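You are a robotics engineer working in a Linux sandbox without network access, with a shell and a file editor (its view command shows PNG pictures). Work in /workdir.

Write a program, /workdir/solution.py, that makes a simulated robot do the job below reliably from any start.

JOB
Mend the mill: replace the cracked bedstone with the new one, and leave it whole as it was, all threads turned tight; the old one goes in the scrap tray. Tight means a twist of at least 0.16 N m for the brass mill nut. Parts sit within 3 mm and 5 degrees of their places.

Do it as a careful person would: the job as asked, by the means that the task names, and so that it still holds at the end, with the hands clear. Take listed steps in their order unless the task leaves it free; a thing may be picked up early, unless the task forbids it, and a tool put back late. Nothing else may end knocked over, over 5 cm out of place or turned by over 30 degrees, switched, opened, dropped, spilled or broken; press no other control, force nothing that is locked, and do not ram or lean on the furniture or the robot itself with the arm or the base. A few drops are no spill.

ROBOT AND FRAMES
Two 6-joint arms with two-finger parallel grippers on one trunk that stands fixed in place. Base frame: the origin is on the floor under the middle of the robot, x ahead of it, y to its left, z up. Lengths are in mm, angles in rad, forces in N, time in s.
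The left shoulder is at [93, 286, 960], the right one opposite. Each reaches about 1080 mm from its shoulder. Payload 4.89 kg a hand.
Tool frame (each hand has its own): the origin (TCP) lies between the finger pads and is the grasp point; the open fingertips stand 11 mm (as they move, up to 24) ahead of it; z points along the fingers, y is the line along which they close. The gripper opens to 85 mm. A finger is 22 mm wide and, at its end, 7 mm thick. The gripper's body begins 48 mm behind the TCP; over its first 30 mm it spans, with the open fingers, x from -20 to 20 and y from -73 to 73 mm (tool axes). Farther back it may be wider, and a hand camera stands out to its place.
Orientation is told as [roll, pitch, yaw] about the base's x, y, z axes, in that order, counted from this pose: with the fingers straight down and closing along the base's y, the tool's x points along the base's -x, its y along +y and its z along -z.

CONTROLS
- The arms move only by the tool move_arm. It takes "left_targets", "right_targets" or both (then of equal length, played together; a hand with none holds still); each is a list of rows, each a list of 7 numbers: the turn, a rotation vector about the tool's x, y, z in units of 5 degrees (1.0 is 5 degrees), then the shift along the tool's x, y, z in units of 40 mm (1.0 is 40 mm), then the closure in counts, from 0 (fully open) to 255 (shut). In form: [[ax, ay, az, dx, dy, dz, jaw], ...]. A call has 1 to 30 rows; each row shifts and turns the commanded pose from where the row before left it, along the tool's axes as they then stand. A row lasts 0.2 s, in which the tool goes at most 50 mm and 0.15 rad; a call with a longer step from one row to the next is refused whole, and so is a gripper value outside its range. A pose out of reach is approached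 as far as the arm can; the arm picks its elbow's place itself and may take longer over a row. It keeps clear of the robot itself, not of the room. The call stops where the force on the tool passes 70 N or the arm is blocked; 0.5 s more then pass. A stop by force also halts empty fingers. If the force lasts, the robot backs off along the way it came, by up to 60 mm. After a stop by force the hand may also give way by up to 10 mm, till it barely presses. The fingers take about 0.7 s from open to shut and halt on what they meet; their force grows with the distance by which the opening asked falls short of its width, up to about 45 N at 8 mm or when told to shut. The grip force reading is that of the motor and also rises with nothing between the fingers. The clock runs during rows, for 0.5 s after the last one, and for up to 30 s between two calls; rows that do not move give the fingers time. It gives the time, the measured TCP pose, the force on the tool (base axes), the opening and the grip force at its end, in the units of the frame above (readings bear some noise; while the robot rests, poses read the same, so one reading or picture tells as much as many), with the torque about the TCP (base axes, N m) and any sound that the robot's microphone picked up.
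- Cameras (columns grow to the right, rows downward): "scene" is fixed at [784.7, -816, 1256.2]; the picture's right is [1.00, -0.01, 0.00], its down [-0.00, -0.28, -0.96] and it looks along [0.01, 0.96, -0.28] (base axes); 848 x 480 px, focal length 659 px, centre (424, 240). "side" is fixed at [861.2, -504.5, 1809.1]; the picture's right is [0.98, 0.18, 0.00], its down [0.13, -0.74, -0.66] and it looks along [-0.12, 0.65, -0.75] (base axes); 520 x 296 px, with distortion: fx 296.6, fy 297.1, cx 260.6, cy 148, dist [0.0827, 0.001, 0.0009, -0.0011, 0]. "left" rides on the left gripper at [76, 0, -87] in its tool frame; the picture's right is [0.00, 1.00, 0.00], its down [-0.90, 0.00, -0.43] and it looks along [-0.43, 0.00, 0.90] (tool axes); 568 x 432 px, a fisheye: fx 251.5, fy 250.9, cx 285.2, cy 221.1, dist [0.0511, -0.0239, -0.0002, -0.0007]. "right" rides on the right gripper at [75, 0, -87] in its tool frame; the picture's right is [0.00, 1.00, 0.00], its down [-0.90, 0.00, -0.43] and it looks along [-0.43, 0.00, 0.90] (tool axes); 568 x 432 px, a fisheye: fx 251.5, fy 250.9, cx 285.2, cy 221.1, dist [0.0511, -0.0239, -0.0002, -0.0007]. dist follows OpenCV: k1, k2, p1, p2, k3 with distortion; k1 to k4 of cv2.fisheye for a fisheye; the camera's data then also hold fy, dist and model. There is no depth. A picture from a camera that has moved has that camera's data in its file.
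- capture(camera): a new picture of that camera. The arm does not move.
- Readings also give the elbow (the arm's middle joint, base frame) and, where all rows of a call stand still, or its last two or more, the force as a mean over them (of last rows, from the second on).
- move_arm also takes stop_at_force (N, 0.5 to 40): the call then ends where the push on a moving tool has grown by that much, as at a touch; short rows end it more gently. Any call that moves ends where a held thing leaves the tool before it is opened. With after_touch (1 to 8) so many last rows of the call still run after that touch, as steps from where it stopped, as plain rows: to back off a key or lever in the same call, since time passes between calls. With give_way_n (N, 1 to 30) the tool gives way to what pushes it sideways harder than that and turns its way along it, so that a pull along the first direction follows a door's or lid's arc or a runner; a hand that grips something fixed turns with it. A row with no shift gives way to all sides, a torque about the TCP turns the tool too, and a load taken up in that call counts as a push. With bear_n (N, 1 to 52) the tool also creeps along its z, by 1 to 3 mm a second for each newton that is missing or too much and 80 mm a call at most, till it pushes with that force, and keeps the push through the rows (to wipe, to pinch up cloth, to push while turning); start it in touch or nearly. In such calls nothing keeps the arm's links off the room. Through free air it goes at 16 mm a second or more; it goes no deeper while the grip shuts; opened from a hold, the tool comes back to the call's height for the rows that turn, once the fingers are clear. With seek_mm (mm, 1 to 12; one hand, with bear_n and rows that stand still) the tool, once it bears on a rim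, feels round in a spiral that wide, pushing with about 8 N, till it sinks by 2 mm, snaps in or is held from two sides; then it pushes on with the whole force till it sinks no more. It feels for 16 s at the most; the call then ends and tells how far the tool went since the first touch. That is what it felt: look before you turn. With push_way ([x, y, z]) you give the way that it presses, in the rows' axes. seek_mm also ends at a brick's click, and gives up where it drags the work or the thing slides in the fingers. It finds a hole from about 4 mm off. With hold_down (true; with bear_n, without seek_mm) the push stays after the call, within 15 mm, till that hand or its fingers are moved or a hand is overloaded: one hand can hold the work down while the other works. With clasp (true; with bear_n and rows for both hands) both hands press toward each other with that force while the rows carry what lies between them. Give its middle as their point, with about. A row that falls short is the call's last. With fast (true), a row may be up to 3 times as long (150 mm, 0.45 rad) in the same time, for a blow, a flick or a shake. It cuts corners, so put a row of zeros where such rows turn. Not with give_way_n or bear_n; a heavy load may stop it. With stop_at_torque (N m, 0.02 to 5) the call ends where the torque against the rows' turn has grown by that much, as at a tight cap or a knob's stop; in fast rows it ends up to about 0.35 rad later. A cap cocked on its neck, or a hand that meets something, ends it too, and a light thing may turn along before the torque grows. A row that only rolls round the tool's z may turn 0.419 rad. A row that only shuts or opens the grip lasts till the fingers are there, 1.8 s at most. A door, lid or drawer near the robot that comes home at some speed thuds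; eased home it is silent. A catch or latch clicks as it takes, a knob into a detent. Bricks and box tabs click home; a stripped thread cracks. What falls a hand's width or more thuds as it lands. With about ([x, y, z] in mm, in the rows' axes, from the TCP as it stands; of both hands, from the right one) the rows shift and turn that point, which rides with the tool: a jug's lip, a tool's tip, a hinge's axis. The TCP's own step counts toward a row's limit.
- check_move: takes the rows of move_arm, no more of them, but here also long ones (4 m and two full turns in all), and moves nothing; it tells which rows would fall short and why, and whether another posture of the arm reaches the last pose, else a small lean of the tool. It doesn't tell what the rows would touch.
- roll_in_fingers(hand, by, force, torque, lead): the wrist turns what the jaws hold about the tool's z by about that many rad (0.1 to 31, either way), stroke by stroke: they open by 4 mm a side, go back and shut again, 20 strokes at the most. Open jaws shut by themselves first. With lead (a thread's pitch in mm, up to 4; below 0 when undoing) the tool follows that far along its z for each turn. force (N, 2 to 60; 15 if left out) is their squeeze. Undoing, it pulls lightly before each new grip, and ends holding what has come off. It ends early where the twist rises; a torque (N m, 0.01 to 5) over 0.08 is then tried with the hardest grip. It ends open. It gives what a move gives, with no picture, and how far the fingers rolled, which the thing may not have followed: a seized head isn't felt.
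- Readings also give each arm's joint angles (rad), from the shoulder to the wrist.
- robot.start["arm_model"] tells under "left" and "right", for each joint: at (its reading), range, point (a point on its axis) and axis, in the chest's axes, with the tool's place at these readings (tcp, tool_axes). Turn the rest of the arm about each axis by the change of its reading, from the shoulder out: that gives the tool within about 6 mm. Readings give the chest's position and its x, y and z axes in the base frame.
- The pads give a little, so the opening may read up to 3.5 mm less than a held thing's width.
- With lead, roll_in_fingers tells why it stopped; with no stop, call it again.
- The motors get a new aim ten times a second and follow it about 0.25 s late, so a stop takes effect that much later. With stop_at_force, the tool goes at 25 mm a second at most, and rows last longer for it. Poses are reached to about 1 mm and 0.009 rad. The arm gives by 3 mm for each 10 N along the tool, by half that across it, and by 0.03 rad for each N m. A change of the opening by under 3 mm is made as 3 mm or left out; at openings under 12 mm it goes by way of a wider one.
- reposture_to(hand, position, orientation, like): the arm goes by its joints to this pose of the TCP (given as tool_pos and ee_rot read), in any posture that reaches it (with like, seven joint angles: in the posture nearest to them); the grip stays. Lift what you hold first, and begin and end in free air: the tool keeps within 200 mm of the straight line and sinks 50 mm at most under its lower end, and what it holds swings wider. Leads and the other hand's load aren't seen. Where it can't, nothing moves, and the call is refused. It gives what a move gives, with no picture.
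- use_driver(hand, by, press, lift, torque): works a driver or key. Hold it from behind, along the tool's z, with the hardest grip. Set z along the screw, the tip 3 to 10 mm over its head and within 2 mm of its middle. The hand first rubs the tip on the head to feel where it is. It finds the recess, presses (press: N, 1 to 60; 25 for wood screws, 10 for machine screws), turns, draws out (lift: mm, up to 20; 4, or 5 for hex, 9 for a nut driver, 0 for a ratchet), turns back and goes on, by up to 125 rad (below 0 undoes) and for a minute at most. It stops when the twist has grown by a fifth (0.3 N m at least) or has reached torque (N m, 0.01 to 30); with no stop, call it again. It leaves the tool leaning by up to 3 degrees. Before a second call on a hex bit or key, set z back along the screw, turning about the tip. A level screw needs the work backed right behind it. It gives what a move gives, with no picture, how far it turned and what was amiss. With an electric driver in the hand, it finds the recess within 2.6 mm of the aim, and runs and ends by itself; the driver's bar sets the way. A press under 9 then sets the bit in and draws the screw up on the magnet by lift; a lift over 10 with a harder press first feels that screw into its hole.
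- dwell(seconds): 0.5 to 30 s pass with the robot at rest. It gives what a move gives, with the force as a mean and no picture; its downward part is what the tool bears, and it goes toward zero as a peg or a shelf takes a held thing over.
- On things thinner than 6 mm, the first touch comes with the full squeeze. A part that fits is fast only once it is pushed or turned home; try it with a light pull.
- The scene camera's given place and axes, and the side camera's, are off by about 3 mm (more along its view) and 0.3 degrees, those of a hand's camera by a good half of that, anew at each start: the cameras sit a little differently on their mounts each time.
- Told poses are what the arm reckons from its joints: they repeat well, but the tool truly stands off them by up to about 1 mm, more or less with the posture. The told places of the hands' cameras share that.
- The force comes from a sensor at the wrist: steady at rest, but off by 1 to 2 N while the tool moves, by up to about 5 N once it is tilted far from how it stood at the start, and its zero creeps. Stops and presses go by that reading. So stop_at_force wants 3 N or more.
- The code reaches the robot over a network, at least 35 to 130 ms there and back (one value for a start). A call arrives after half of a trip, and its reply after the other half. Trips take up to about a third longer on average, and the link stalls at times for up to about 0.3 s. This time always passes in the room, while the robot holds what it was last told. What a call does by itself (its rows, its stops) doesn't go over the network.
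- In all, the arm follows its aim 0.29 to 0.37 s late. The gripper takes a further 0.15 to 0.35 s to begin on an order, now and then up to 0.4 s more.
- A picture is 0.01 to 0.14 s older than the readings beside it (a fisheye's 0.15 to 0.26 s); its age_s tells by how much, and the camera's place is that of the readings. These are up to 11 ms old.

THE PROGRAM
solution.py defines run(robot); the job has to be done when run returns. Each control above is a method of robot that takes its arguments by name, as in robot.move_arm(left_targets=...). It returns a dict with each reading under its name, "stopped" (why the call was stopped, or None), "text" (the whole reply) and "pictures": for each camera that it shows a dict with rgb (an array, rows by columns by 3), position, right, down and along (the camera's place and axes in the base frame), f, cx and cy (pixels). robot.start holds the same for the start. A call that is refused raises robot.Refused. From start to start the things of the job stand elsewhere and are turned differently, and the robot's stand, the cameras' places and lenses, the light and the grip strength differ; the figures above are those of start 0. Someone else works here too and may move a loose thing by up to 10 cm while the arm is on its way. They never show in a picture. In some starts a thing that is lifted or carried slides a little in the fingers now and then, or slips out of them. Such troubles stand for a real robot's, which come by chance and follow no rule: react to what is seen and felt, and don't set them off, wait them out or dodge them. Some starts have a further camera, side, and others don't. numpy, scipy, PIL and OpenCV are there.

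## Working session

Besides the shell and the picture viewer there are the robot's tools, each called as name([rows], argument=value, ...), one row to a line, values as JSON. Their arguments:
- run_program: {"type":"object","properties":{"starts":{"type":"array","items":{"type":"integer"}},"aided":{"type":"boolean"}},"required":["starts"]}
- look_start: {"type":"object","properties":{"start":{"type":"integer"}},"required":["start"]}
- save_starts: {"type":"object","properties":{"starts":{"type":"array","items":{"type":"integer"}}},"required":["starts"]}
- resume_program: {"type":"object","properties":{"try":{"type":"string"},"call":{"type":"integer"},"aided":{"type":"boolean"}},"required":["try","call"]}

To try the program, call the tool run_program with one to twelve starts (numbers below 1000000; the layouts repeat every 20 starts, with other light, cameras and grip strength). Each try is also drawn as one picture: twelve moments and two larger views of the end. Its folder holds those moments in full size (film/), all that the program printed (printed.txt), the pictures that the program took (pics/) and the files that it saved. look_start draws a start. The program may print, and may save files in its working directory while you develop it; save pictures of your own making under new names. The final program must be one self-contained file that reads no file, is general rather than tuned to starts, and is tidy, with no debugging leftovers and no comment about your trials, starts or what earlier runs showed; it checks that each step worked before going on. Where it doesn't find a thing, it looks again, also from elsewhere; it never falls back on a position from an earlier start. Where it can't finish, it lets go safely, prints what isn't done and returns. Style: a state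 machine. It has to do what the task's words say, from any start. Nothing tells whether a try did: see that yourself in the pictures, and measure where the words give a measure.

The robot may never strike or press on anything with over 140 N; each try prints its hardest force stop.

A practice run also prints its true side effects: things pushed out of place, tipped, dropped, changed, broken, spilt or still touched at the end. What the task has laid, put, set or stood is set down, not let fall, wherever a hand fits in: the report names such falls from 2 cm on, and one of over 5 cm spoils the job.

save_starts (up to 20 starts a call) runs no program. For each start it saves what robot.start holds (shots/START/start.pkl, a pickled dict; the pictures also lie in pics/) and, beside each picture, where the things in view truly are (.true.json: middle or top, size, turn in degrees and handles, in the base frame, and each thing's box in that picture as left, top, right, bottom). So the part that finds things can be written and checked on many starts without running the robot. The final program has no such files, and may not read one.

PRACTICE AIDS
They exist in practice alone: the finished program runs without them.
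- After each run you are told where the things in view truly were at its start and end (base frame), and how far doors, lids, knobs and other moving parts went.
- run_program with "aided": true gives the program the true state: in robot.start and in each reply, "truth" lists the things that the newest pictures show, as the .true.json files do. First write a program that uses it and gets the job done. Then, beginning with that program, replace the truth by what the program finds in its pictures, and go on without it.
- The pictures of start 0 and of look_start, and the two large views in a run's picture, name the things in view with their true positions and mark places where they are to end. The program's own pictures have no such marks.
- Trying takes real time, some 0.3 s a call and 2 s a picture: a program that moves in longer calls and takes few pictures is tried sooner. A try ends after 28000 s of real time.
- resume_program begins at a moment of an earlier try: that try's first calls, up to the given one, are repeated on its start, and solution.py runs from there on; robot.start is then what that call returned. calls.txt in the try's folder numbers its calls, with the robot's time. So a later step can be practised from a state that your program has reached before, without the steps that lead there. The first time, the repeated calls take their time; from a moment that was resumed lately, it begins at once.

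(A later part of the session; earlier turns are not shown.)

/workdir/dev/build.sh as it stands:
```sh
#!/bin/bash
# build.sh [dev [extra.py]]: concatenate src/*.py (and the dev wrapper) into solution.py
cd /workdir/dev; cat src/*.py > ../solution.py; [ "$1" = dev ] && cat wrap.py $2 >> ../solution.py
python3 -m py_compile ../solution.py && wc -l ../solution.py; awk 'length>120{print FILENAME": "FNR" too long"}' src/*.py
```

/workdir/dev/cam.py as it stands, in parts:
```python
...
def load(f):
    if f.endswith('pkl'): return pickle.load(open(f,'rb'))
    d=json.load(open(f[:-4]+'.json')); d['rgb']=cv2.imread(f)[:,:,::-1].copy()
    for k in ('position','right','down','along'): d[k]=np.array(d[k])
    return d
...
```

run_program(starts=[200,201,202,203,204,206,208,211,212,214,217,219])

```text
start 200: the program ran to its end; ended at 677 s after 313 calls; force stops 0; side effects: none; picture: runs/018_start200/film.png
truly, at the start (base frame, mm): green mill middle [750.0, 206.0, 884.0], turned -8.0 degrees; bedstone middle [881.0, 14.0, 811.0], turned -64.0 degrees; red runner stone middle [750.0, 206.0, 873.0], turned -8.0 degrees; copper hopper middle [750.0, 206.0, 901.0], turned -8.0 degrees; steel collar middle [750.0, 206.0, 925.0], turned -8.0 degrees; green crank middle [781.0, 202.0, 953.0], turned -8.0 degrees; brass mill nut middle [750.0, 206.0, 963.0], turned -8.0 degrees; cracked bedstone middle [750.0, 206.0, 851.0], turned -8.0 degrees; scrap top [1015.0, -53.0, 804.0], turned 45.0 degrees; beech paint case middle [438.0, 523.0, 817.0], turned -45.0 degrees
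truly, at the end (base frame, mm): green mill middle [750.0, 206.0, 884.0], turned -8.0 degrees; bedstone middle [750.0, 205.0, 851.0], turned -84.0 degrees; red runner stone middle [750.0, 206.0, 873.0], turned -8.0 degrees; copper hopper middle [750.0, 205.0, 901.0], turned -20.0 degrees; steel collar middle [750.0, 206.0, 925.0], turned -9.0 degrees; green crank middle [781.0, 202.0, 953.0], turned -9.0 degrees; brass mill nut middle [750.0, 206.0, 963.0], turned -54.0 degrees; cracked bedstone middle [1020.0, -56.0, 815.0], turned -41.0 degrees; scrap top [1015.0, -53.0, 804.0], turned 45.0 degrees; beech paint case middle [438.0, 523.0, 817.0], turned -45.0 degrees
truly, parts that move: card drawer slides from 0 (shut) to 340 (open) mm: 0 at the start, 0 to 0 on the way, 0 at the end; gilding drawer slides from 0 (shut) to 340 (open) mm: 0 at the start, 0 to 0 on the way, 0 at the end; water mister trigger turns from 0 (shut) to 20 (open) degrees: -0 at the start, -0 to -0 on the way, -0 at the end; cloth drawer slides from 0 (shut) to 340 (open) mm: 0 at the start, 0 to 0 on the way, 0 at the end
The mill is mended and the cracked bedstone lies in the scrap tray.

start 201: the program ran to its end; ended at 731 s after 346 calls; force stops 0; side effects: none; picture: runs/018_start201/film.png
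truly, at the start (base frame, mm): green mill middle [744.0, 233.0, 884.0], turned -25.0 degrees; bedstone middle [873.0, 173.0, 811.0], turned 57.0 degrees; red runner stone middle [744.0, 233.0, 873.0], turned -25.0 degrees; copper hopper middle [744.0, 233.0, 901.0], turned -25.0 degrees; steel collar middle [744.0, 233.0, 925.0], turned -25.0 degrees; green crank middle [773.0, 220.0, 953.0], turned -25.0 degrees; brass mill nut middle [744.0, 233.0, 963.0], turned -25.0 degrees; cracked bedstone middle [744.0, 233.0, 851.0], turned -25.0 degrees; scrap top [909.0, 53.0, 804.0], turned 45.0 degrees
truly, at the end (base frame, mm): green mill middle [744.0, 233.0, 884.0], turned -25.0 degrees; bedstone middle [745.0, 233.0, 851.0], turned 133.0 degrees; red runner stone middle [744.0, 233.0, 873.0], turned -22.0 degrees; copper hopper middle [744.0, 234.0, 901.0], turned -19.0 degrees; steel collar middle [745.0, 234.0, 925.0], turned -20.0 degrees; green crank middle [772.0, 220.0, 953.0], turned -26.0 degrees; brass mill nut middle [744.0, 233.0, 963.0], turned -77.0 degrees; cracked bedstone middle [905.0, 49.0, 815.0], turned -6.0 degrees; scrap top [909.0, 53.0, 804.0], turned 45.0 degrees
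truly, parts that move: water mister trigger turns from 0 (shut) to 20 (open) degrees: -0 at the start, -0 to -0 on the way, -0 at the end; cloth drawer slides from 0 (shut) to 340 (open) mm: 0 at the start, 0 to 0 on the way, 0 at the end; card drawer slides from 0 (shut) to 340 (open) mm: 0 at the start, 0 to 0 on the way, 0 at the end; gilding drawer slides from 0 (shut) to 340 (open) mm: 0 at the start, 0 to 0 on the way, 0 at the end
grip: the collar isn't between the fingers
The mill is mended and the cracked bedstone lies in the scrap tray.

start 202: the program ran to its end; ended at 885 s after 433 calls; force stops 0; side effects: none; picture: runs/018_start202/film.png
truly, at the start (base frame, mm): green mill middle [687.0, 221.0, 884.0], turned -42.0 degrees; bedstone middle [773.0, 107.0, 811.0], turned -10.0 degrees; red runner stone middle [687.0, 221.0, 873.0], turned -42.0 degrees; copper hopper middle [687.0, 221.0, 901.0], turned -42.0 degrees; steel collar middle [687.0, 221.0, 925.0], turned -42.0 degrees; green crank middle [710.0, 200.0, 953.0], turned -42.0 degrees; brass mill nut middle [687.0, 221.0, 963.0], turned -42.0 degrees; cracked bedstone middle [687.0, 221.0, 851.0], turned -42.0 degrees; scrap top [944.0, 18.0, 804.0], turned 45.0 degrees; beech paint case middle [368.0, 594.0, 817.0], turned -45.0 degrees
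truly, at the end (base frame, mm): green mill middle [687.0, 221.0, 884.0], turned -42.0 degrees; bedstone middle [687.0, 221.0, 851.0], turned -65.0 degrees; red runner stone middle [687.0, 221.0, 873.0], turned -50.0 degrees; copper hopper middle [687.0, 222.0, 901.0], turned -50.0 degrees; steel collar middle [687.0, 221.0, 925.0], turned 164.0 degrees; green crank middle [710.0, 200.0, 953.0], turned -42.0 degrees; brass mill nut middle [687.0, 221.0, 963.0], turned -89.0 degrees; cracked bedstone middle [940.0, 22.0, 815.0], turned -82.0 degrees; scrap top [944.0, 18.0, 804.0], turned 45.0 degrees; beech paint case middle [368.0, 594.0, 817.0], turned -45.0 degrees
truly, parts that move: card drawer slides from 0 (shut) to 340 (open) mm: 0 at the start, 0 to 0 on the way, 0 at the end; water mister trigger turns from 0 (shut) to 20 (open) degrees: -0 at the start, -0 to -0 on the way, -0 at the end; gilding drawer slides from 0 (shut) to 340 (open) mm: 0 at the start, 0 to 0 on the way, 0 at the end; cloth drawer slides from 0 (shut) to 340 (open) mm: 0 at the start, 0 to 0 on the way, 0 at the end
lift: the runner stone slipped from the fingers
grip: the collar isn't between the fingers
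thread_on: the left hand was stopped: stopped in row 13 (left hand): the held thing left the tool; the commanded pose is now the measured one
The mill is mended and the cracked bedstone lies in the scrap tray.

start 203: the program ran to its end; ended at 705 s after 324 calls; force stops 0; side effects: none; picture: runs/018_start203/film.png
truly, at the start (base frame, mm): green mill middle [559.0, -308.0, 884.0], turned -79.0 degrees; bedstone middle [558.0, -518.0, 811.0], turned 60.0 degrees; red runner stone middle [559.0, -308.0, 873.0], turned -79.0 degrees; copper hopper middle [559.0, -308.0, 901.0], turned -79.0 degrees; steel collar middle [559.0, -308.0, 925.0], turned -79.0 degrees; green crank middle [564.0, -339.0, 953.0], turned -79.0 degrees; brass mill nut middle [559.0, -308.0, 963.0], turned -79.0 degrees; cracked bedstone middle [559.0, -308.0, 851.0], turned -79.0 degrees; scrap top [580.0, -655.0, 804.0], turned 0.0 degrees; scrap tray middle [580.0, -655.0, 811.0], turned 0.0 degrees; water mister trigger middle [775.0, -704.0, 980.0], turned to -0.0 degrees (shut 0.0, open 20.0)
truly, at the end (base frame, mm): green mill middle [559.0, -308.0, 884.0], turned -80.0 degrees; bedstone middle [558.0, -308.0, 851.0], turned 86.0 degrees; red runner stone middle [559.0, -307.0, 873.0], turned -78.0 degrees; copper hopper middle [559.0, -308.0, 901.0], turned -78.0 degrees; steel collar middle [559.0, -307.0, 925.0], turned -79.0 degrees; green crank middle [564.0, -339.0, 953.0], turned -80.0 degrees; brass mill nut middle [559.0, -308.0, 963.0], turned -130.0 degrees; cracked bedstone middle [581.0, -660.0, 815.0], turned -126.0 degrees; scrap top [580.0, -655.0, 804.0], turned 0.0 degrees
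truly, parts that move: water mister trigger turns from 0 (shut) to 20 (open) degrees: -0 at the start, -0 to -0 on the way, -0 at the end; card drawer slides from 0 (shut) to 340 (open) mm: 0 at the start, 0 to 0 on the way, 0 at the end; gilding drawer slides from 0 (shut) to 340 (open) mm: 0 at the start, 0 to 0 on the way, 0 at the end; cloth drawer slides from 0 (shut) to 340 (open) mm: 0 at the start, 0 to 0 on the way, 0 at the end
The mill is mended and the cracked bedstone lies in the scrap tray.

start 204: the program ran to its end; ended at 763 s after 356 calls; force stops 0; side effects: none; picture: runs/018_start204/film.png
truly, at the start (base frame, mm): green mill middle [732.0, 234.0, 884.0], turned -120.0 degrees; bedstone middle [927.0, 211.0, 811.0], turned 15.0 degrees; red runner stone middle [732.0, 234.0, 873.0], turned -120.0 degrees; copper hopper middle [732.0, 234.0, 901.0], turned -120.0 degrees; steel collar middle [732.0, 234.0, 925.0], turned -120.0 degrees; green crank middle [716.0, 207.0, 953.0], turned -120.0 degrees; brass mill nut middle [732.0, 234.0, 963.0], turned -120.0 degrees; cracked bedstone middle [732.0, 234.0, 851.0], turned -120.0 degrees; scrap top [952.0, 24.0, 804.0], turned 139.0 degrees; beech paint case middle [438.0, 594.0, 817.0], turned -45.0 degrees
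truly, at the end (base frame, mm): green mill middle [732.0, 234.0, 884.0], turned -120.0 degrees; bedstone middle [731.0, 234.0, 851.0], turned 47.0 degrees; red runner stone middle [732.0, 234.0, 873.0], turned -120.0 degrees; copper hopper middle [732.0, 234.0, 901.0], turned -120.0 degrees; steel collar middle [732.0, 234.0, 925.0], turned -117.0 degrees; green crank middle [716.0, 207.0, 953.0], turned -121.0 degrees; brass mill nut middle [732.0, 234.0, 963.0], turned -165.0 degrees; cracked bedstone middle [962.0, 27.0, 815.0], turned -97.0 degrees; scrap top [952.0, 24.0, 804.0], turned 139.0 degrees; beech paint case middle [438.0, 594.0, 817.0], turned -45.0 degrees
truly, parts that move: card drawer slides from 0 (shut) to 340 (open) mm: 0 at the start, 0 to 0 on the way, 0 at the end; gilding drawer slides from 0 (shut) to 340 (open) mm: 0 at the start, 0 to 0 on the way, 0 at the end; cloth drawer slides from 0 (shut) to 340 (open) mm: 0 at the start, 0 to 0 on the way, 0 at the end; water mister trigger turns from 0 (shut) to 20 (open) degrees: -0 at the start, -0 to -0 on the way, -0 at the end
lift: the collar slipped from the fingers
lift: the crank slipped from the fingers
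The mill is mended and the cracked bedstone lies in the scrap tray.

start 206: the program ran to its end; ended at 106 s after 79 calls; force stops 0; side effects: none; picture: runs/018_start206/film.png
truly, at the start (base frame, mm): green mill middle [779.0, 186.0, 884.0], turned -75.0 degrees; bedstone middle [908.0, 36.0, 811.0], turned 109.0 degrees; red runner stone middle [779.0, 186.0, 873.0], turned -75.0 degrees; copper hopper middle [779.0, 186.0, 901.0], turned -75.0 degrees; steel collar middle [779.0, 186.0, 925.0], turned -75.0 degrees; green crank middle [787.0, 156.0, 953.0], turned -75.0 degrees; brass mill nut middle [779.0, 186.0, 963.0], turned -75.0 degrees; cracked bedstone middle [779.0, 186.0, 851.0], turned -75.0 degrees; scrap top [1015.0, -53.0, 804.0], turned 45.0 degrees; beech paint case middle [438.0, 523.0, 817.0], turned -45.0 degrees
truly, at the end (base frame, mm): green mill middle [779.0, 186.0, 884.0], turned -75.0 degrees; bedstone middle [909.0, 35.0, 811.0], turned 94.0 degrees; red runner stone middle [779.0, 186.0, 873.0], turned -75.0 degrees; copper hopper middle [779.0, 186.0, 901.0], turned -75.0 degrees; steel collar middle [779.0, 186.0, 925.0], turned -75.0 degrees; green crank middle [787.0, 156.0, 953.0], turned -75.0 degrees; brass mill nut middle [779.0, 186.0, 963.0], turned -75.0 degrees; cracked bedstone middle [779.0, 186.0, 851.0], turned -75.0 degrees; scrap top [1015.0, -53.0, 804.0], turned 45.0 degrees; scrap tray middle [1015.0, -53.0, 811.0], turned 45.0 degrees; agate burnisher middle [868.0, 289.0, 806.0], turned 135.0 degrees; varnish brush middle [898.0, 300.0, 806.0], turned 135.0 degrees; sanding block middle [1032.0, 198.0, 815.0], turned 45.0 degrees; bole brush middle [916.0, 322.0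, 805.0], turned 135.0 degrees; card drawer middle [825.0, 263.0, 670.0], slid to 0.0 (shut 0.0, open 340.0); sponge middle [1089.0, 141.0, 816.0]
truly, parts that move: card drawer slides from 0 (shut) to 340 (open) mm: 0 at the start, 0 to 0 on the way, 0 at the end; cloth drawer slides from 0 (shut) to 340 (open) mm: 0 at the start, 0 to 0 on the way, 0 at the end; water mister trigger turns from 0 (shut) to 20 (open) degrees: -0 at the start, -0 to -0 on the way, -0 at the end
lay_down: the right hand was stopped: stopped in row 6 (right hand): the held thing left the tool; the commanded pose is now the measured one
approach: a move was refused: row 1 steps farther than a row can; nothing moved
recover: a move was refused: row 1 steps farther than a row can; nothing moved
recover: a move was refused: row 1 steps farther than a row can; nothing moved
recover: a move was refused: row 1 steps farther than a row can; nothing moved
recover: a move was refused: row 1 steps farther than a row can; nothing moved
recover: a move was refused: row 1 steps farther than a row can; nothing moved
recover: a move was refused: row 1 steps farther than a row can; nothing moved
recover: a move was refused: row 1 steps farther than a row can; nothing moved
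recover: a move was refused: row 1 steps farther than a row can; nothing moved
recover: a move was refused: row 1 steps farther than a row can; nothing moved
recover: a move was refused: row 1 steps farther than a row can; nothing moved
recover: a move was refused: row 1 steps farther than a row can; nothing moved
recover: a move was refused: row 1 steps farther than a row can; nothing moved
recover: a move was refused: row 1 steps farther than a row can; nothing moved
give_up: a move was refused: row 1 steps farther than a row can; nothing moved
Not done: the new bedstone isn't on the mill; the cracked bedstone isn't in the scrap tray.

start 208: the program ran to its end; ended at 688 s after 322 calls; force stops 0; side effects: none; picture: runs/018_start208/film.png
truly, at the start (base frame, mm): green mill middle [739.0, 194.0, 884.0], turned -89.0 degrees; bedstone middle [810.0, 34.0, 811.0], turned -123.0 degrees; red runner stone middle [739.0, 194.0, 873.0], turned -89.0 degrees; copper hopper middle [739.0, 194.0, 901.0], turned -89.0 degrees; steel collar middle [739.0, 194.0, 925.0], turned -89.0 degrees; green crank middle [740.0, 162.0, 953.0], turned -89.0 degrees; brass mill nut middle [739.0, 194.0, 963.0], turned -89.0 degrees; cracked bedstone middle [739.0, 194.0, 851.0], turned -89.0 degrees; scrap top [979.0, -17.0, 804.0], turned 45.0 degrees
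truly, at the end (base frame, mm): green mill middle [739.0, 193.0, 884.0], turned -89.0 degrees; bedstone middle [739.0, 193.0, 851.0], turned -115.0 degrees; red runner stone middle [740.0, 193.0, 873.0], turned -88.0 degrees; copper hopper middle [740.0, 193.0, 901.0], turned -84.0 degrees; steel collar middle [739.0, 193.0, 925.0], turned -83.0 degrees; green crank middle [740.0, 162.0, 953.0], turned -90.0 degrees; brass mill nut middle [739.0, 193.0, 963.0], turned -136.0 degrees; cracked bedstone middle [981.0, -17.0, 815.0], turned -133.0 degrees; scrap top [979.0, -17.0, 804.0], turned 45.0 degrees; beech paint case middle [403.0, 559.0, 817.0], turned -45.0 degrees
truly, parts that move: card drawer slides from 0 (shut) to 340 (open) mm: 0 at the start, 0 to 0 on the way, 0 at the end; water mister trigger turns from 0 (shut) to 20 (open) degrees: -0 at the start, -0 to -0 on the way, -0 at the end; gilding drawer slides from 0 (shut) to 340 (open) mm: 0 at the start, 0 to 0 on the way, 0 at the end; cloth drawer slides from 0 (shut) to 340 (open) mm: 0 at the start, 0 to 0 on the way, 0 at the end
The mill is mended and the cracked bedstone lies in the scrap tray.

start 211: the program ran to its end; ended at 765 s after 344 calls; force stops 0; side effects: none; picture: runs/018_start211/film.png
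truly, at the start (base frame, mm): green mill middle [811.0, 133.0, 884.0], turned -18.0 degrees; bedstone middle [945.0, 0.0, 811.0], turned -57.0 degrees; red runner stone middle [811.0, 133.0, 873.0], turned -18.0 degrees; copper hopper middle [811.0, 133.0, 901.0], turned -18.0 degrees; steel collar middle [811.0, 133.0, 925.0], turned -18.0 degrees; green crank middle [842.0, 124.0, 953.0], turned -18.0 degrees; brass mill nut middle [811.0, 133.0, 963.0], turned -18.0 degrees; cracked bedstone middle [811.0, 133.0, 851.0], turned -18.0 degrees; scrap top [1050.0, -88.0, 804.0], turned 45.0 degrees; beech paint case middle [474.0, 488.0, 817.0], turned -45.0 degrees
truly, at the end (base frame, mm): green mill middle [812.0, 133.0, 884.0], turned -18.0 degrees; bedstone middle [811.0, 133.0, 851.0], turned -46.0 degrees; red runner stone middle [813.0, 133.0, 873.0], turned -19.0 degrees; copper hopper middle [811.0, 133.0, 901.0], turned -25.0 degrees; steel collar middle [812.0, 133.0, 925.0], turned -12.0 degrees; green crank middle [842.0, 123.0, 953.0], turned -19.0 degrees; brass mill nut middle [812.0, 133.0, 963.0], turned -79.0 degrees; cracked bedstone middle [1047.0, -98.0, 815.0], turned -41.0 degrees; scrap top [1050.0, -88.0, 804.0], turned 45.0 degrees; beech paint case middle [474.0, 488.0, 817.0], turned -45.0 degrees
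truly, parts that move: card drawer slides from 0 (shut) to 340 (open) mm: 0 at the start, 0 to 0 on the way, 0 at the end; cloth drawer slides from 0 (shut) to 340 (open) mm: 0 at the start, 0 to 0 on the way, 0 at the end; gilding drawer slides from 0 (shut) to 340 (open) mm: 0 at the start, 0 to 0 on the way, 0 at the end; light box power button slides from 0 (shut) to 2 (open) mm: -0 at the start, -0 to -0 on the way, -0 at the end; water mister trigger turns from 0 (shut) to 20 (open) degrees: -0 at the start, -0 to -0 on the way, -0 at the end
The mill is mended and the cracked bedstone lies in the scrap tray.

start 212: the program ran to its end; ended at 688 s after 323 calls; force stops 0; side effects: none; picture: runs/018_start212/film.png
truly, at the start (base frame, mm): green mill middle [622.0, -259.0, 884.0], turned -102.0 degrees; bedstone middle [613.0, -585.0, 811.0], turned -145.0 degrees; red runner stone middle [622.0, -259.0, 873.0], turned -102.0 degrees; copper hopper middle [622.0, -259.0, 901.0], turned -102.0 degrees; steel collar middle [622.0, -259.0, 925.0], turned -102.0 degrees; green crank middle [615.0, -290.0, 953.0], turned -102.0 degrees; brass mill nut middle [622.0, -259.0, 963.0], turned -102.0 degrees; cracked bedstone middle [622.0, -259.0, 851.0], turned -102.0 degrees; scrap top [630.0, -705.0, 804.0], turned 0.0 degrees; beech paint case middle [630.0, 110.0, 817.0], turned -90.0 degrees
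truly, at the end (base frame, mm): green mill middle [622.0, -259.0, 884.0], turned -102.0 degrees; bedstone middle [622.0, -258.0, 851.0], turned -105.0 degrees; red runner stone middle [621.0, -258.0, 873.0], turned -102.0 degrees; copper hopper middle [623.0, -258.0, 901.0], turned -103.0 degrees; steel collar middle [623.0, -259.0, 925.0], turned -103.0 degrees; green crank middle [615.0, -289.0, 953.0], turned -104.0 degrees; brass mill nut middle [622.0, -259.0, 963.0], turned -160.0 degrees; cracked bedstone middle [632.0, -710.0, 815.0], turned -156.0 degrees; scrap top [630.0, -705.0, 804.0], turned 0.0 degrees
truly, parts that move: card drawer slides from 0 (shut) to 340 (open) mm: 0 at the start, 0 to 0 on the way, 0 at the end; gilding drawer slides from 0 (shut) to 340 (open) mm: 0 at the start, 0 to 0 on the way, 0 at the end; water mister trigger turns from 0 (shut) to 20 (open) degrees: -0 at the start, -0 to -0 on the way, -0 at the end; cloth drawer slides from 0 (shut) to 340 (open) mm: 0 at the start, 0 to 0 on the way, 0 at the end
The mill is mended and the cracked bedstone lies in the scrap tray.

start 214: the program ran to its end; ended at 742 s after 337 calls; force stops 0; side effects: none; picture: runs/018_start214/film.png
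truly, at the start (base frame, mm): green mill middle [767.0, 259.0, 884.0], turned -87.0 degrees; bedstone middle [865.0, 104.0, 811.0], turned -95.0 degrees; red runner stone middle [767.0, 259.0, 873.0], turned -87.0 degrees; copper hopper middle [767.0, 259.0, 901.0], turned -87.0 degrees; steel collar middle [767.0, 259.0, 925.0], turned -87.0 degrees; green crank middle [768.0, 227.0, 953.0], turned -87.0 degrees; brass mill nut middle [767.0, 259.0, 963.0], turned -87.0 degrees; cracked bedstone middle [767.0, 259.0, 851.0], turned -87.0 degrees; scrap top [979.0, 53.0, 804.0], turned 45.0 degrees; beech paint case middle [403.0, 629.0, 817.0], turned -45.0 degrees
truly, at the end (base frame, mm): green mill middle [766.0, 259.0, 884.0], turned -87.0 degrees; bedstone middle [766.0, 259.0, 851.0], turned -98.0 degrees; red runner stone middle [767.0, 259.0, 873.0], turned -86.0 degrees; copper hopper middle [766.0, 259.0, 901.0], turned -76.0 degrees; steel collar middle [767.0, 260.0, 925.0], turned -86.0 degrees; green crank middle [768.0, 228.0, 953.0], turned -88.0 degrees; brass mill nut middle [766.0, 259.0, 963.0], turned -130.0 degrees; cracked bedstone middle [977.0, 48.0, 815.0], turned -75.0 degrees; scrap top [979.0, 53.0, 804.0], turned 45.0 degrees; beech paint case middle [403.0, 629.0, 817.0], turned -45.0 degrees
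truly, parts that move: card drawer slides from 0 (shut) to 340 (open) mm: 0 at the start, 0 to 0 on the way, 0 at the end; water mister trigger turns from 0 (shut) to 20 (open) degrees: -0 at the start, -0 to -0 on the way, -0 at the end; gilding drawer slides from 0 (shut) to 340 (open) mm: 0 at the start, 0 to 0 on the way, 0 at the end; cloth drawer slides from 0 (shut) to 340 (open) mm: 0 at the start, 0 to 0 on the way, 0 at the end
approach: the fingers met something on their way to the new bedstone
The mill is mended and the cracked bedstone lies in the scrap tray.

start 217: the program ran to its end; ended at 716 s after 324 calls; force stops 0; side effects: none; picture: runs/018_start217/film.png
truly, at the start (base frame, mm): green mill middle [626.0, -305.0, 884.0], turned -104.0 degrees; bedstone middle [695.0, -487.0, 811.0], turned 155.0 degrees; red runner stone middle [626.0, -305.0, 873.0], turned -104.0 degrees; copper hopper middle [626.0, -305.0, 901.0], turned -104.0 degrees; steel collar middle [626.0, -305.0, 925.0], turned -104.0 degrees; green crank middle [618.0, -335.0, 953.0], turned -104.0 degrees; brass mill nut middle [626.0, -305.0, 963.0], turned -104.0 degrees; cracked bedstone middle [626.0, -305.0, 851.0], turned -104.0 degrees; scrap top [630.0, -605.0, 804.0], turned 0.0 degrees; scrap tray middle [630.0, -605.0, 811.0], turned 0.0 degrees
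truly, at the end (base frame, mm): green mill middle [626.0, -305.0, 884.0], turned -104.0 degrees; bedstone middle [626.0, -305.0, 851.0], turned -170.0 degrees; red runner stone middle [627.0, -304.0, 873.0], turned -104.0 degrees; copper hopper middle [626.0, -305.0, 901.0], turned -105.0 degrees; steel collar middle [627.0, -304.0, 925.0], turned -106.0 degrees; green crank middle [619.0, -335.0, 953.0], turned -105.0 degrees; brass mill nut middle [626.0, -305.0, 963.0], turned -164.0 degrees; cracked bedstone middle [632.0, -609.0, 815.0], turned -153.0 degrees; scrap top [630.0, -605.0, 804.0], turned 0.0 degrees
truly, parts that move: card drawer slides from 0 (shut) to 340 (open) mm: 0 at the start, 0 to 0 on the way, 0 at the end; water mister trigger turns from 0 (shut) to 20 (open) degrees: -0 at the start, -0 to -0 on the way, -0 at the end; gilding drawer slides from 0 (shut) to 340 (open) mm: 0 at the start, 0 to 0 on the way, 0 at the end; cloth drawer slides from 0 (shut) to 340 (open) mm: 0 at the start, 0 to 0 on the way, 0 at the end
lift: the cracked bedstone slipped from the fingers
The mill is mended and the cracked bedstone lies in the scrap tray.

start 219: the program ran to its end; ended at 864 s after 411 calls; force stops 0; side effects: none; picture: runs/018_start219/film.png
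truly, at the start (base frame, mm): green mill middle [675.0, 313.0, 884.0], turned -83.0 degrees; bedstone middle [728.0, 156.0, 811.0], turned -99.0 degrees; red runner stone middle [675.0, 313.0, 873.0], turned -83.0 degrees; copper hopper middle [675.0, 313.0, 901.0], turned -83.0 degrees; steel collar middle [675.0, 313.0, 925.0], turned -83.0 degrees; green crank middle [679.0, 282.0, 953.0], turned -83.0 degrees; brass mill nut middle [675.0, 313.0, 963.0], turned -83.0 degrees; cracked bedstone middle [675.0, 313.0, 851.0], turned -83.0 degrees; scrap top [857.0, 72.0, 804.0], turned 1.0 degrees; beech paint case middle [332.0, 629.0, 817.0], turned -45.0 degrees
truly, at the end (base frame, mm): green mill middle [675.0, 313.0, 884.0], turned -83.0 degrees; bedstone middle [676.0, 314.0, 851.0], turned -96.0 degrees; red runner stone middle [675.0, 314.0, 873.0], turned -108.0 degrees; copper hopper middle [675.0, 314.0, 901.0], turned -78.0 degrees; steel collar middle [676.0, 314.0, 925.0], turned -77.0 degrees; green crank middle [679.0, 282.0, 953.0], turned -85.0 degrees; brass mill nut middle [675.0, 313.0, 963.0], turned -128.0 degrees; cracked bedstone middle [861.0, 71.0, 815.0], turned -89.0 degrees; scrap top [857.0, 72.0, 804.0], turned 1.0 degrees
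truly, parts that move: card drawer slides from 0 (shut) to 340 (open) mm: 0 at the start, 0 to 0 on the way, 0 at the end; gilding drawer slides from 0 (shut) to 340 (open) mm: 0 at the start, 0 to 0 on the way, 0 at the end; water mister trigger turns from 0 (shut) to 20 (open) degrees: -0 at the start, -0 to -0 on the way, -0 at the end; cloth drawer slides from 0 (shut) to 340 (open) mm: 0 at the start, 0 to 0 on the way, 0 at the end
lift: the nut slipped from the fingers
unscrew: the nut isn't between the fingers
lift: the hopper slipped from the fingers
grip: the runner stone isn't between the fingers
The mill is mended and the cracked bedstone lies in the scrap tray.
```

```bash
cd /workdir; ls runs/018_start206 runs/018_start206/pics | tr '\n' ' '; echo; cut -c1-330 runs/018_start206/calls.txt | sed -n 28,85p
```

```text
runs/018_start206: calls.txt film film.png pics printed.txt solution.py  runs/018_start206/pics: 000_left.json 000_left.png 000_right.json 000_right.png 000_scene.json 000_scene.png 000_side.json 000_side.png 006_left.json 006_left.png 010_left.json 010_left.png 013_left.json 013_left.png 017_left.json 017_left.png 021_left.json 021_left.png 036_right.json 036_right.png 049_right.json 049_right.png 053_right.json 053_right.png 057_right.json 057_right.png 060_right.json 060_right.png 
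28 50.4 s capture
29 51.6 s move_arm
30 55.3 s move_arm
31 56.5 s move_arm
32 58.1 s move_arm
33 61.6 s move_arm
34 63.8 s move_arm
35 65.2 s move_arm
36 68.5 s move_arm
37 69.4 s move_arm
38 69.5 s capture
39 72.8 s move_arm
40 74.0 s move_arm
41 74.1 s capture
42 78.1 s move_arm
43 79.2 s move_arm
44 79.3 s capture
45 82.8 s move_arm
46 83.7 s move_arm
47 83.8 s capture
48 84.8 s move_arm
49 86.2 s move_arm
50 90.7 s move_arm
51 91.8 s move_arm
52 92.9 s move_arm
53 94.0 s move_arm
54 95.1 s move_arm
55 96.1 s move_arm
56 97.2 s move_arm
57 98.3 s move_arm
58 99.3 s move_arm
59 100.4 s move_arm
60 101.5 s move_arm
61 102.5 s move_arm
62 103.6 s move_arm
63 104.7 s move_arm
64 105.8 s move_arm
```

View /workdir/runs/018_start206/film.png

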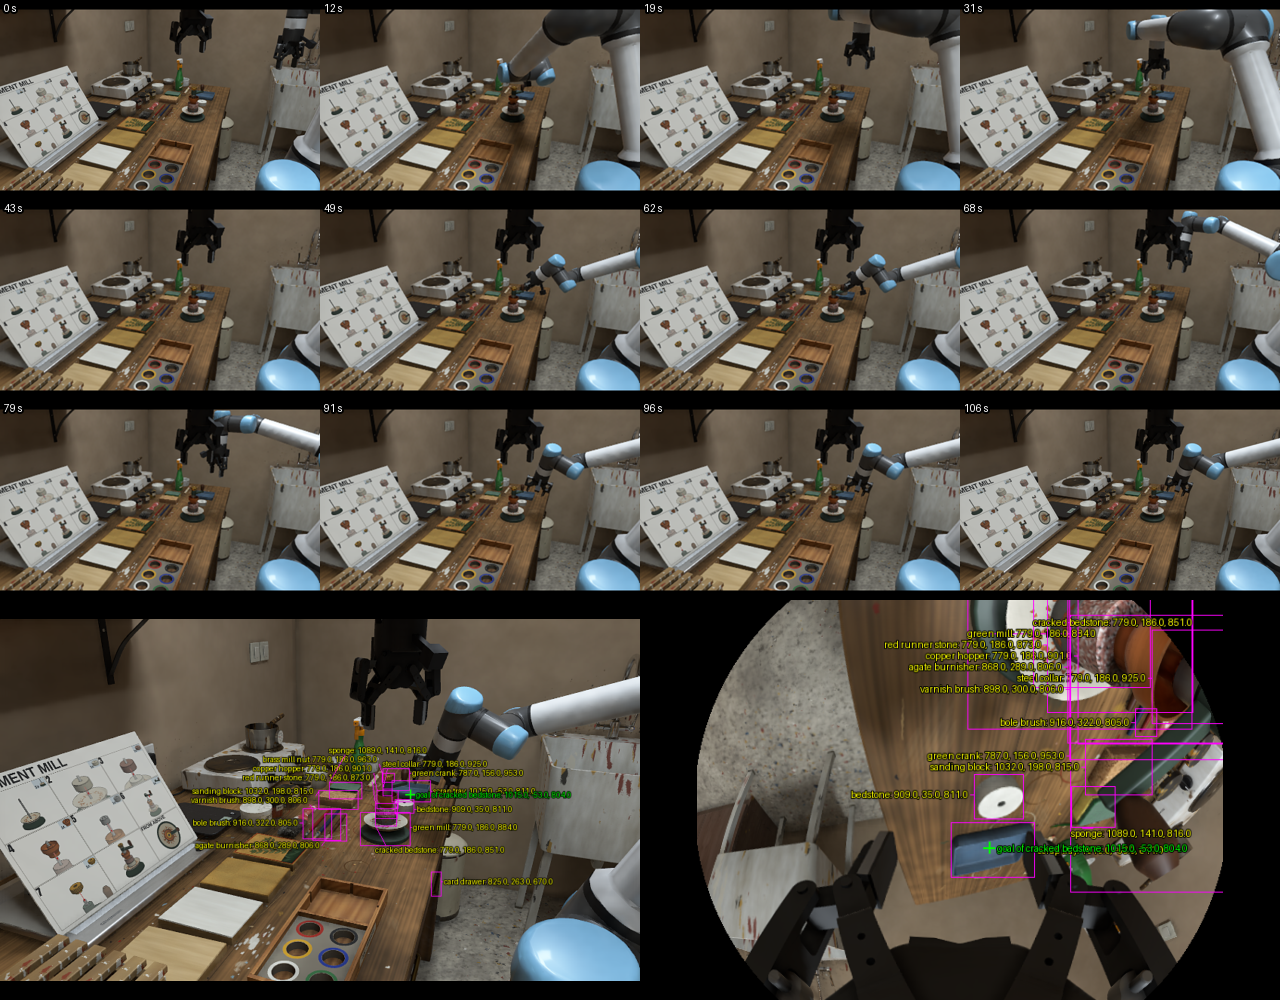

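```bash
cd /workdir && cat > solution.py <<'E'
def run(robot):
    s = robot.start
    print(s.get("text"))
    print({k: v for k, v in s.items() if k.startswith("right_") or k == "stopped"})
E
for n in 036 049 053 057 060; do python3 -c "
import json;d=json.load(open('runs/018_start206/pics/${n}_right.json'));print('$n',d['position'],d['right'],d['along'])"; done
```

```text
036 [795.2, -6.0, 908.5] [-0.3433, 0.9392, -0.0013] [0.8755, 0.3195, -0.3628]
049 [846.9, -73.1, 1107.1] [-0.9525, -0.3045, -0.0092] [-0.1828, 0.5953, -0.7825]
053 [711.3, 6.1, 1127.6] [-0.392, 0.92, -0.004] [0.4006, 0.1667, -0.901]
057 [764.1, 145.9, 1127.7] [0.9917, -0.1292, 0.0012] [-0.0544, -0.4261, -0.903]
060 [759.6, 145.6, 1117.3] [0.9986, 0.0533, 0.0053] [0.0304, -0.4809, -0.8762]
```

resume_program(try="018_start206", call=50)

```text
start 206: the program ran to its end; ended at 91 s after 0 calls; force stops 0; side effects: none; picture: runs/019_start206/film.png
truly, at the start (base frame, mm): green mill middle [779.0, 186.0, 884.0], turned -75.0 degrees; bedstone middle [908.0, 36.0, 811.0], turned 109.0 degrees; red runner stone middle [779.0, 186.0, 873.0], turned -75.0 degrees; copper hopper middle [779.0, 186.0, 901.0], turned -75.0 degrees; steel collar middle [779.0, 186.0, 925.0], turned -75.0 degrees; green crank middle [787.0, 156.0, 953.0], turned -75.0 degrees; brass mill nut middle [779.0, 186.0, 963.0], turned -75.0 degrees; cracked bedstone middle [779.0, 186.0, 851.0], turned -75.0 degrees; scrap top [1015.0, -53.0, 804.0], turned 45.0 degrees; beech paint case middle [438.0, 523.0, 817.0], turned -45.0 degrees
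truly, at the end (base frame, mm): green mill middle [779.0, 186.0, 884.0], turned -75.0 degrees; bedstone middle [909.0, 35.0, 811.0], turned 94.0 degrees; red runner stone middle [779.0, 186.0, 873.0], turned -75.0 degrees; copper hopper middle [779.0, 186.0, 901.0], turned -75.0 degrees; steel collar middle [779.0, 186.0, 925.0], turned -75.0 degrees; green crank middle [787.0, 156.0, 953.0], turned -75.0 degrees; brass mill nut middle [779.0, 186.0, 963.0], turned -75.0 degrees; cracked bedstone middle [779.0, 186.0, 851.0], turned -75.0 degrees; scrap top [1015.0, -53.0, 804.0], turned 45.0 degrees; scrap tray middle [1015.0, -53.0, 811.0], turned 45.0 degrees; agate burnisher middle [868.0, 289.0, 806.0], turned 135.0 degrees; varnish brush middle [898.0, 300.0, 806.0], turned 135.0 degrees; sanding block middle [1032.0, 198.0, 815.0], turned 45.0 degrees; bole brush middle [916.0, 322.0, 805.0], turned 135.0 degrees; card drawer middle [825.0, 263.0, 670.0], slid to 0.0 (shut 0.0, open 340.0); sponge middle [1089.0, 141.0, 816.0]
truly, parts that move: card drawer slides from 0 (shut) to 340 (open) mm: 0 at the start, 0 to 0 on the way, 0 at the end; cloth drawer slides from 0 (shut) to 340 (open) mm: 0 at the start, 0 to 0 on the way, 0 at the end; water mister trigger turns from 0 (shut) to 20 (open) degrees: -0 at the start, -0 to -0 on the way, -0 at the end
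t: 90.7
left_tool_pos: [420.7, 420.6, 1200.5]
left_ee_rot: [0.003, 0.004, 0.002]
left_wrist_force: [0.2, 0.5, -0.1]
left_ft_torque: [-0.07, 0.04, 0.0]
left_opening: 85.1
left_grip_force: 0.1
left_joint angles: [-0.379, -0.353, 0.0, 1.709, 1.353, 1.576, -0.377]
left_elbow: [-74.0, 359.0, 1358.9]
right_tool_pos: [781.8, 44.6, 926.8]
right_ee_rot: [0.276, -0.434, -0.836]
right_wrist_force: [0.6, 0.5, 0.9]
right_ft_torque: [-0.02, 0.14, -0.06]
right_opening: 72.0
right_grip_force: 0.2
right_joint angles: [0.51, 0.833, 0.0, 1.119, 2.337, 1.911, 1.218]
right_elbow: [331.1, -259.9, 1246.2]
right joints allow a turn about the tool's z of: [1.745, -4.189]
chest position: [-0.0, 0.1, 960.0]
chest axes: [[1.0, 0.0, 0.0], [0.0, 1.0, 0.0], [0.0, 0.0, 1.0]]
{'stopped': None, 'right_tool_pos': [781.8, 44.6, 926.8], 'right_ee_rot': [0.276, -0.434, -0.836], 'right_wrist_force': [0.6, 0.5, 0.9], 'right_ft_torque': [-0.02, 0.14, -0.06], 'right_opening': 72.0, 'right_grip_force': 0.2, 'right_joint angles': [0.51, 0.833, 0.0, 1.119, 2.337, 1.911, 1.218], 'right_elbow': [331.1, -259.9, 1246.2]}
```

```bash
cd /workdir/dev && cat > stop1.py <<'E'


# ======== throwaway harness: ends early
MOST_TROUBLES = 4
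MOST_ERRANDS = 3
E
./build.sh dev stop1.py; head -30 ../runs/018_start206/calls.txt | tr '\n' ';'; echo; cat ../runs/018_start206/pics/060_right.json; cat lg.py
```

```text
1670 ../solution.py
1 2.7 s move_arm;2 3.9 s move_arm;3 6.9 s move_arm;4 9.0 s move_arm;5 9.1 s capture;6 12.1 s move_arm;7 13.2 s move_arm;8 13.3 s capture;9 15.5 s move_arm;10 16.7 s move_arm;11 16.8 s capture;12 19.2 s move_arm;13 20.3 s move_arm;14 20.4 s capture;15 24.0 s move_arm;16 25.2 s move_arm;17 25.3 s capture;18 30.8 s move_arm;19 31.9 s move_arm;20 33.7 s move_arm;21 35.2 s move_arm;22 37.4 s move_arm;23 38.4 s move_arm;24 43.2 s move_arm;25 44.4 s move_arm;26 49.1 s move_arm;27 50.3 s move_arm;28 50.4 s capture;29 51.6 s move_arm;30 55.3 s move_arm;
{"position": [759.6, 145.6, 1117.3], "right": [0.9986, 0.0533, 0.0053], "down": [0.0442, -0.8751, 0.4819], "along": [0.0304, -0.4809, -0.8762], "f": 251.5, "cx": 285.2, "cy": 221.1, "fy": 250.9, "dist": [0.0511, -0.0239, -0.0002, -0.0007], "model": "fisheye", "age_s": 0.219}# lg.py RUN [state-regex] [first last]: calls of a try, compactly
import sys,pickle,re,glob,numpy as np
SH={'green mill':'mill','bedstone':'new','cracked bedstone':'old','red runner stone':'run','copper hopper':'hop','steel collar':'col','green crank':'crk','brass mill nut':'nut','scrap':'tray'}
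ME={'mill':'mill','new bedstone':'new','cracked bedstone':'old','runner stone':'run','hopper':'hop','collar':'col','crank':'crk','nut':'nut','scrap tray':'tray'}
def folder(s): return sorted(glob.glob('/workdir/runs/*_start%s'%s))[-1] if s.isdigit() else glob.glob('/workdir/runs/%s*'%s)[0]
def tr(rep): return {SH[t['name']]:t for t in rep.get('truth') or [] if t['name'] in SH}
def ts(t): return '%s y%.0f t%s'%(','.join('%.0f'%x for x in t.get('centre',t.get('top'))),t['yaw'],t.get('tilt',''))
if __name__=='__main__':
    L=pickle.load(open(folder(sys.argv[1])+'/log.pkl','rb')); pat=sys.argv[2] if len(sys.argv)>2 else '.'
    lo,hi=(int(sys.argv[3]),int(sys.argv[4])) if len(sys.argv)>4 else (0,1e9); extra=sys.argv[5].split(',') if len(sys.argv)>5 else []
    n=0; tag=''; part=None
    for e in L:
        if e['kind']!='call':
            part=ME[e['errand'][1]] if e['errand'] else None
            if e['kind']=='state': tag=e['name']+' '+str(part)
            if re.search(pat,tag) and lo<=n+1<=hi: print('#',n+1,e['kind'],tag,e.get('text',''))
            continue
        n+=1
        if not re.search(pat,tag) or not lo<=n<=hi: continue
        r=e['reply']; a=e['args']; T=tr(r); tt=' '.join(k+':'+ts(T[k]) for k in [part]+extra if k in T)
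        if e['name']!='move_arm': print(n,e['name'],tt); continue
        h='left' if 'left_targets' in a else 'right'; rows=np.array(a[h+'_targets'])
        o=''.join(c for k,c in (('stop_at_force','F'),('stop_at_torque','T'),('seek_mm','S')) if k in a)
        print(n,'%d%s'%(len(rows),o),','.join('%.1f'%x for x in r[h+'_tool_pos']),'a%.2f'%r[h+'_ee_rot'][2],'F',','.join('%.0f'%x for x in r[h+'_wrist_force']),'T%.2f'%r[h+'_ft_torque'][2],'o%.1f/%.0f'%(r[h+'_opening'],r[h+'_grip_force']),(r['stopped'] or '')[:3]+(r['stopped'] or '').split(': ',1)[-1][:22],tt)
```

run_program(starts=[206], aided=true)

```text
start 206: the program ran to its end; ended at 232 s after 110 calls; force stops 0; side effects: none; picture: runs/020_start206/film.png
truly, at the start (base frame, mm): green mill middle [779.0, 186.0, 884.0], turned -75.0 degrees; bedstone middle [908.0, 36.0, 811.0], turned 109.0 degrees; red runner stone middle [779.0, 186.0, 873.0], turned -75.0 degrees; copper hopper middle [779.0, 186.0, 901.0], turned -75.0 degrees; steel collar middle [779.0, 186.0, 925.0], turned -75.0 degrees; green crank middle [787.0, 156.0, 953.0], turned -75.0 degrees; brass mill nut middle [779.0, 186.0, 963.0], turned -75.0 degrees; cracked bedstone middle [779.0, 186.0, 851.0], turned -75.0 degrees; scrap top [1015.0, -53.0, 804.0], turned 45.0 degrees; beech paint case middle [438.0, 523.0, 817.0], turned -45.0 degrees
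truly, at the end (base frame, mm): green mill middle [779.0, 186.0, 884.0], turned -75.0 degrees; bedstone middle [651.0, 262.0, 811.0], turned 129.0 degrees; red runner stone middle [779.0, 186.0, 873.0], turned -75.0 degrees; copper hopper middle [779.0, 187.0, 901.0], turned -75.0 degrees; steel collar middle [779.0, 187.0, 925.0], turned -75.0 degrees; green crank middle [825.0, 19.0, 812.0], turned 52.0 degrees; brass mill nut middle [856.0, 71.0, 808.0], turned 167.0 degrees; cracked bedstone middle [779.0, 186.0, 851.0], turned -75.0 degrees; scrap top [1015.0, -53.0, 804.0], turned 45.0 degrees; beech paint case middle [438.0, 523.0, 817.0], turned -45.0 degrees
truly, parts that move: card drawer slides from 0 (shut) to 340 (open) mm: 0 at the start, 0 to 0 on the way, 0 at the end; cloth drawer slides from 0 (shut) to 340 (open) mm: 0 at the start, 0 to 0 on the way, 0 at the end; gilding drawer slides from 0 (shut) to 340 (open) mm: 0 at the start, 0 to 0 on the way, 0 at the end
lift: the crank slipped from the fingers
There is no way to move the crank where it has to go.
Not done: the new bedstone isn't on the mill; the nut isn't on the mill; the crank doesn't sit right; the cracked bedstone isn't in the scrap tray.
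```

```bash
cd /workdir && cat > solution.py <<'E'
def run(robot):
    s = robot.start
    print([l for l in s.get("text", "").splitlines() if not l.startswith(("left", "chest"))])
E
```

```text
(no output)
```

resume_program(try="018_start206", call=45)

```text
start 206: the program ran to its end; ended at 83 s after 0 calls; force stops 0; side effects: none; picture: runs/021_start206/film.png
truly, at the start (base frame, mm): green mill middle [779.0, 186.0, 884.0], turned -75.0 degrees; bedstone middle [908.0, 36.0, 811.0], turned 109.0 degrees; red runner stone middle [779.0, 186.0, 873.0], turned -75.0 degrees; copper hopper middle [779.0, 186.0, 901.0], turned -75.0 degrees; steel collar middle [779.0, 186.0, 925.0], turned -75.0 degrees; green crank middle [787.0, 156.0, 953.0], turned -75.0 degrees; brass mill nut middle [779.0, 186.0, 963.0], turned -75.0 degrees; cracked bedstone middle [779.0, 186.0, 851.0], turned -75.0 degrees; scrap top [1015.0, -53.0, 804.0], turned 45.0 degrees; beech paint case middle [438.0, 523.0, 817.0], turned -45.0 degrees
truly, at the end (base frame, mm): green mill middle [779.0, 186.0, 884.0], turned -75.0 degrees; bedstone middle [909.0, 35.0, 811.0], turned 94.0 degrees; red runner stone middle [779.0, 186.0, 873.0], turned -75.0 degrees; copper hopper middle [779.0, 186.0, 901.0], turned -75.0 degrees; steel collar middle [779.0, 186.0, 925.0], turned -75.0 degrees; green crank middle [787.0, 156.0, 953.0], turned -75.0 degrees; brass mill nut middle [779.0, 186.0, 963.0], turned -75.0 degrees; cracked bedstone middle [779.0, 186.0, 851.0], turned -75.0 degrees; scrap top [1015.0, -53.0, 804.0], turned 45.0 degrees; agate burnisher middle [868.0, 289.0, 806.0], turned 135.0 degrees; varnish brush middle [898.0, 300.0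, 806.0], turned 135.0 degrees; scrap tray middle [1015.0, -53.0, 811.0], turned 45.0 degrees; sanding block middle [1032.0, 198.0, 815.0], turned 45.0 degrees; bole brush middle [916.0, 322.0, 805.0], turned 135.0 degrees; sponge middle [1089.0, 141.0, 816.0]; beech paint case middle [438.0, 523.0, 817.0], turned -45.0 degrees
truly, parts that move: card drawer slides from 0 (shut) to 340 (open) mm: 0 at the start, 0 to 0 on the way, 0 at the end; cloth drawer slides from 0 (shut) to 340 (open) mm: 0 at the start, 0 to 0 on the way, 0 at the end; water mister trigger turns from 0 (shut) to 20 (open) degrees: -0 at the start, -0 to -0 on the way, -0 at the end
['t: 82.8', 'right_tool_pos: [762.2, 68.6, 1038.8]', 'right_ee_rot: [0.0, -0.04, -1.58]', 'right_wrist_force: [-0.3, 0.5, -0.1]', 'right_ft_torque: [-0.08, -0.04, 0.01]', 'right_opening: 72.3', 'right_grip_force: 0.2', 'right_joint angles: [0.461, 1.155, 0.0, 0.019, 1.157, 1.607, 2.042]', 'right_elbow: [405.1, -240.9, 1132.2]', 'right hand out of reach, approached as far as the arm can: row 2 (row 2: joint 3 at its end (1 is at the shoulder); short by 11.0 mm and 0.122 rad)', "right joints allow a turn about the tool's z of: [0.873, -5.061]"]
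```

resume_program(try="018_start206", call=49)

```text
start 206: the program ran to its end; ended at 86 s after 0 calls; force stops 0; side effects: none; picture: runs/022_start206/film.png
truly, at the start (base frame, mm): green mill middle [779.0, 186.0, 884.0], turned -75.0 degrees; bedstone middle [908.0, 36.0, 811.0], turned 109.0 degrees; red runner stone middle [779.0, 186.0, 873.0], turned -75.0 degrees; copper hopper middle [779.0, 186.0, 901.0], turned -75.0 degrees; steel collar middle [779.0, 186.0, 925.0], turned -75.0 degrees; green crank middle [787.0, 156.0, 953.0], turned -75.0 degrees; brass mill nut middle [779.0, 186.0, 963.0], turned -75.0 degrees; cracked bedstone middle [779.0, 186.0, 851.0], turned -75.0 degrees; scrap top [1015.0, -53.0, 804.0], turned 45.0 degrees; beech paint case middle [438.0, 523.0, 817.0], turned -45.0 degrees
truly, at the end (base frame, mm): green mill middle [779.0, 186.0, 884.0], turned -75.0 degrees; bedstone middle [909.0, 35.0, 811.0], turned 94.0 degrees; red runner stone middle [779.0, 186.0, 873.0], turned -75.0 degrees; copper hopper middle [779.0, 186.0, 901.0], turned -75.0 degrees; steel collar middle [779.0, 186.0, 925.0], turned -75.0 degrees; green crank middle [787.0, 156.0, 953.0], turned -75.0 degrees; brass mill nut middle [779.0, 186.0, 963.0], turned -75.0 degrees; cracked bedstone middle [779.0, 186.0, 851.0], turned -75.0 degrees; scrap top [1015.0, -53.0, 804.0], turned 45.0 degrees; agate burnisher middle [868.0, 289.0, 806.0], turned 135.0 degrees; scrap tray middle [1015.0, -53.0, 811.0], turned 45.0 degrees; varnish brush middle [898.0, 300.0, 806.0], turned 135.0 degrees; sanding block middle [1032.0, 198.0, 815.0], turned 45.0 degrees; bole brush middle [916.0, 322.0, 805.0], turned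 135.0 degrees; sponge middle [1089.0, 141.0, 816.0]; beech paint case middle [438.0, 523.0, 817.0], turned -45.0 degrees
['t: 86.2', 'right_tool_pos: [772.2, 61.8, 1019.4]', 'right_ee_rot: [0.005, -0.108, -1.382]', 'right_wrist_force: [0.5, 1.2, -0.2]', 'right_ft_torque: [-0.18, 0.08, -0.01]', 'right_opening: 72.3', 'right_grip_force: 0.2', 'right_joint angles: [0.468, 1.178, 0.0, 0.028, 1.182, 1.677, 1.852]', 'right_elbow: [407.1, -236.9, 1123.2]', 'right hand out of reach, approached as far as the arm can: row 3 (row 3: joint 3 at its end (1 is at the shoulder); short by 6.0 mm and 0.035 rad)', "right joints allow a turn about the tool's z of: [1.222, -4.887]"]
```

```bash
cd /workdir/dev && ./build.sh && cat > u20.py <<'E'
import pickle,glob,re,collections
notes=collections.Counter(); n=0
for r in sorted(glob.glob('/workdir/runs/0[012]*/log.pkl')):
    if int(r.split('/')[-2][:3])<10: continue
    L=pickle.load(open(r,'rb')); se=None; k=0; n+=1
    for e in L:
        if e['kind']!='call': se=e; continue
        k+=1
        for l in e['reply'].get('text','').splitlines():
            if re.match(r'(t|left_[a-z_ ]+|right_[a-z_ ]+|chest \w+):',l) or 'joints allow' in l: continue
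            key=re.sub(r'-?[\d.]+','#',l)[:110]
            notes[key]+=1
            if 'reach' in l or 'short' in l: print(r.split('/')[-2],k,se['name'],se['errand'],l[:170])
print(n)
for k,v in notes.most_common(40): print(v,k)
E
python3 u20.py | cut -c1-260 | tail -70
```

```text
1631 ../solution.py
61
2021 taken
1017 stopped in row # (left hand): the force on the tool changed by as much as was asked; the commanded pose now li
328 stopped in row # (right hand): the force on the tool changed by as much as was asked; the commanded pose now l
195 stops so far: #
98 the left tool went since the first touch: [#, #, #]
60 stopped in row # (left hand): it sank and bears again, or is held from two sides; the commanded pose is now th
49 the right tool went since the first touch: [#, #, #]
36 stopped in row # (left hand): the torque grew by the amount asked; the commanded pose is now the measured one
32 stopped in row # (right hand): it sank and bears again, or is held from two sides; the commanded pose is now t
15 stopped in row # (left hand): the held thing left the tool; the commanded pose is now the measured one
14 the left forearm leant on something, up to # N
11 stopped in row # (right hand): the torque grew by the amount asked; the commanded pose is now the measured one
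8 stopped in row # (right hand): the held thing left the tool; the commanded pose is now the measured one
3 heard: thud
1 stopped in row # (left hand): the arm was blocked (forearm on something outside); the commanded pose is now th
```

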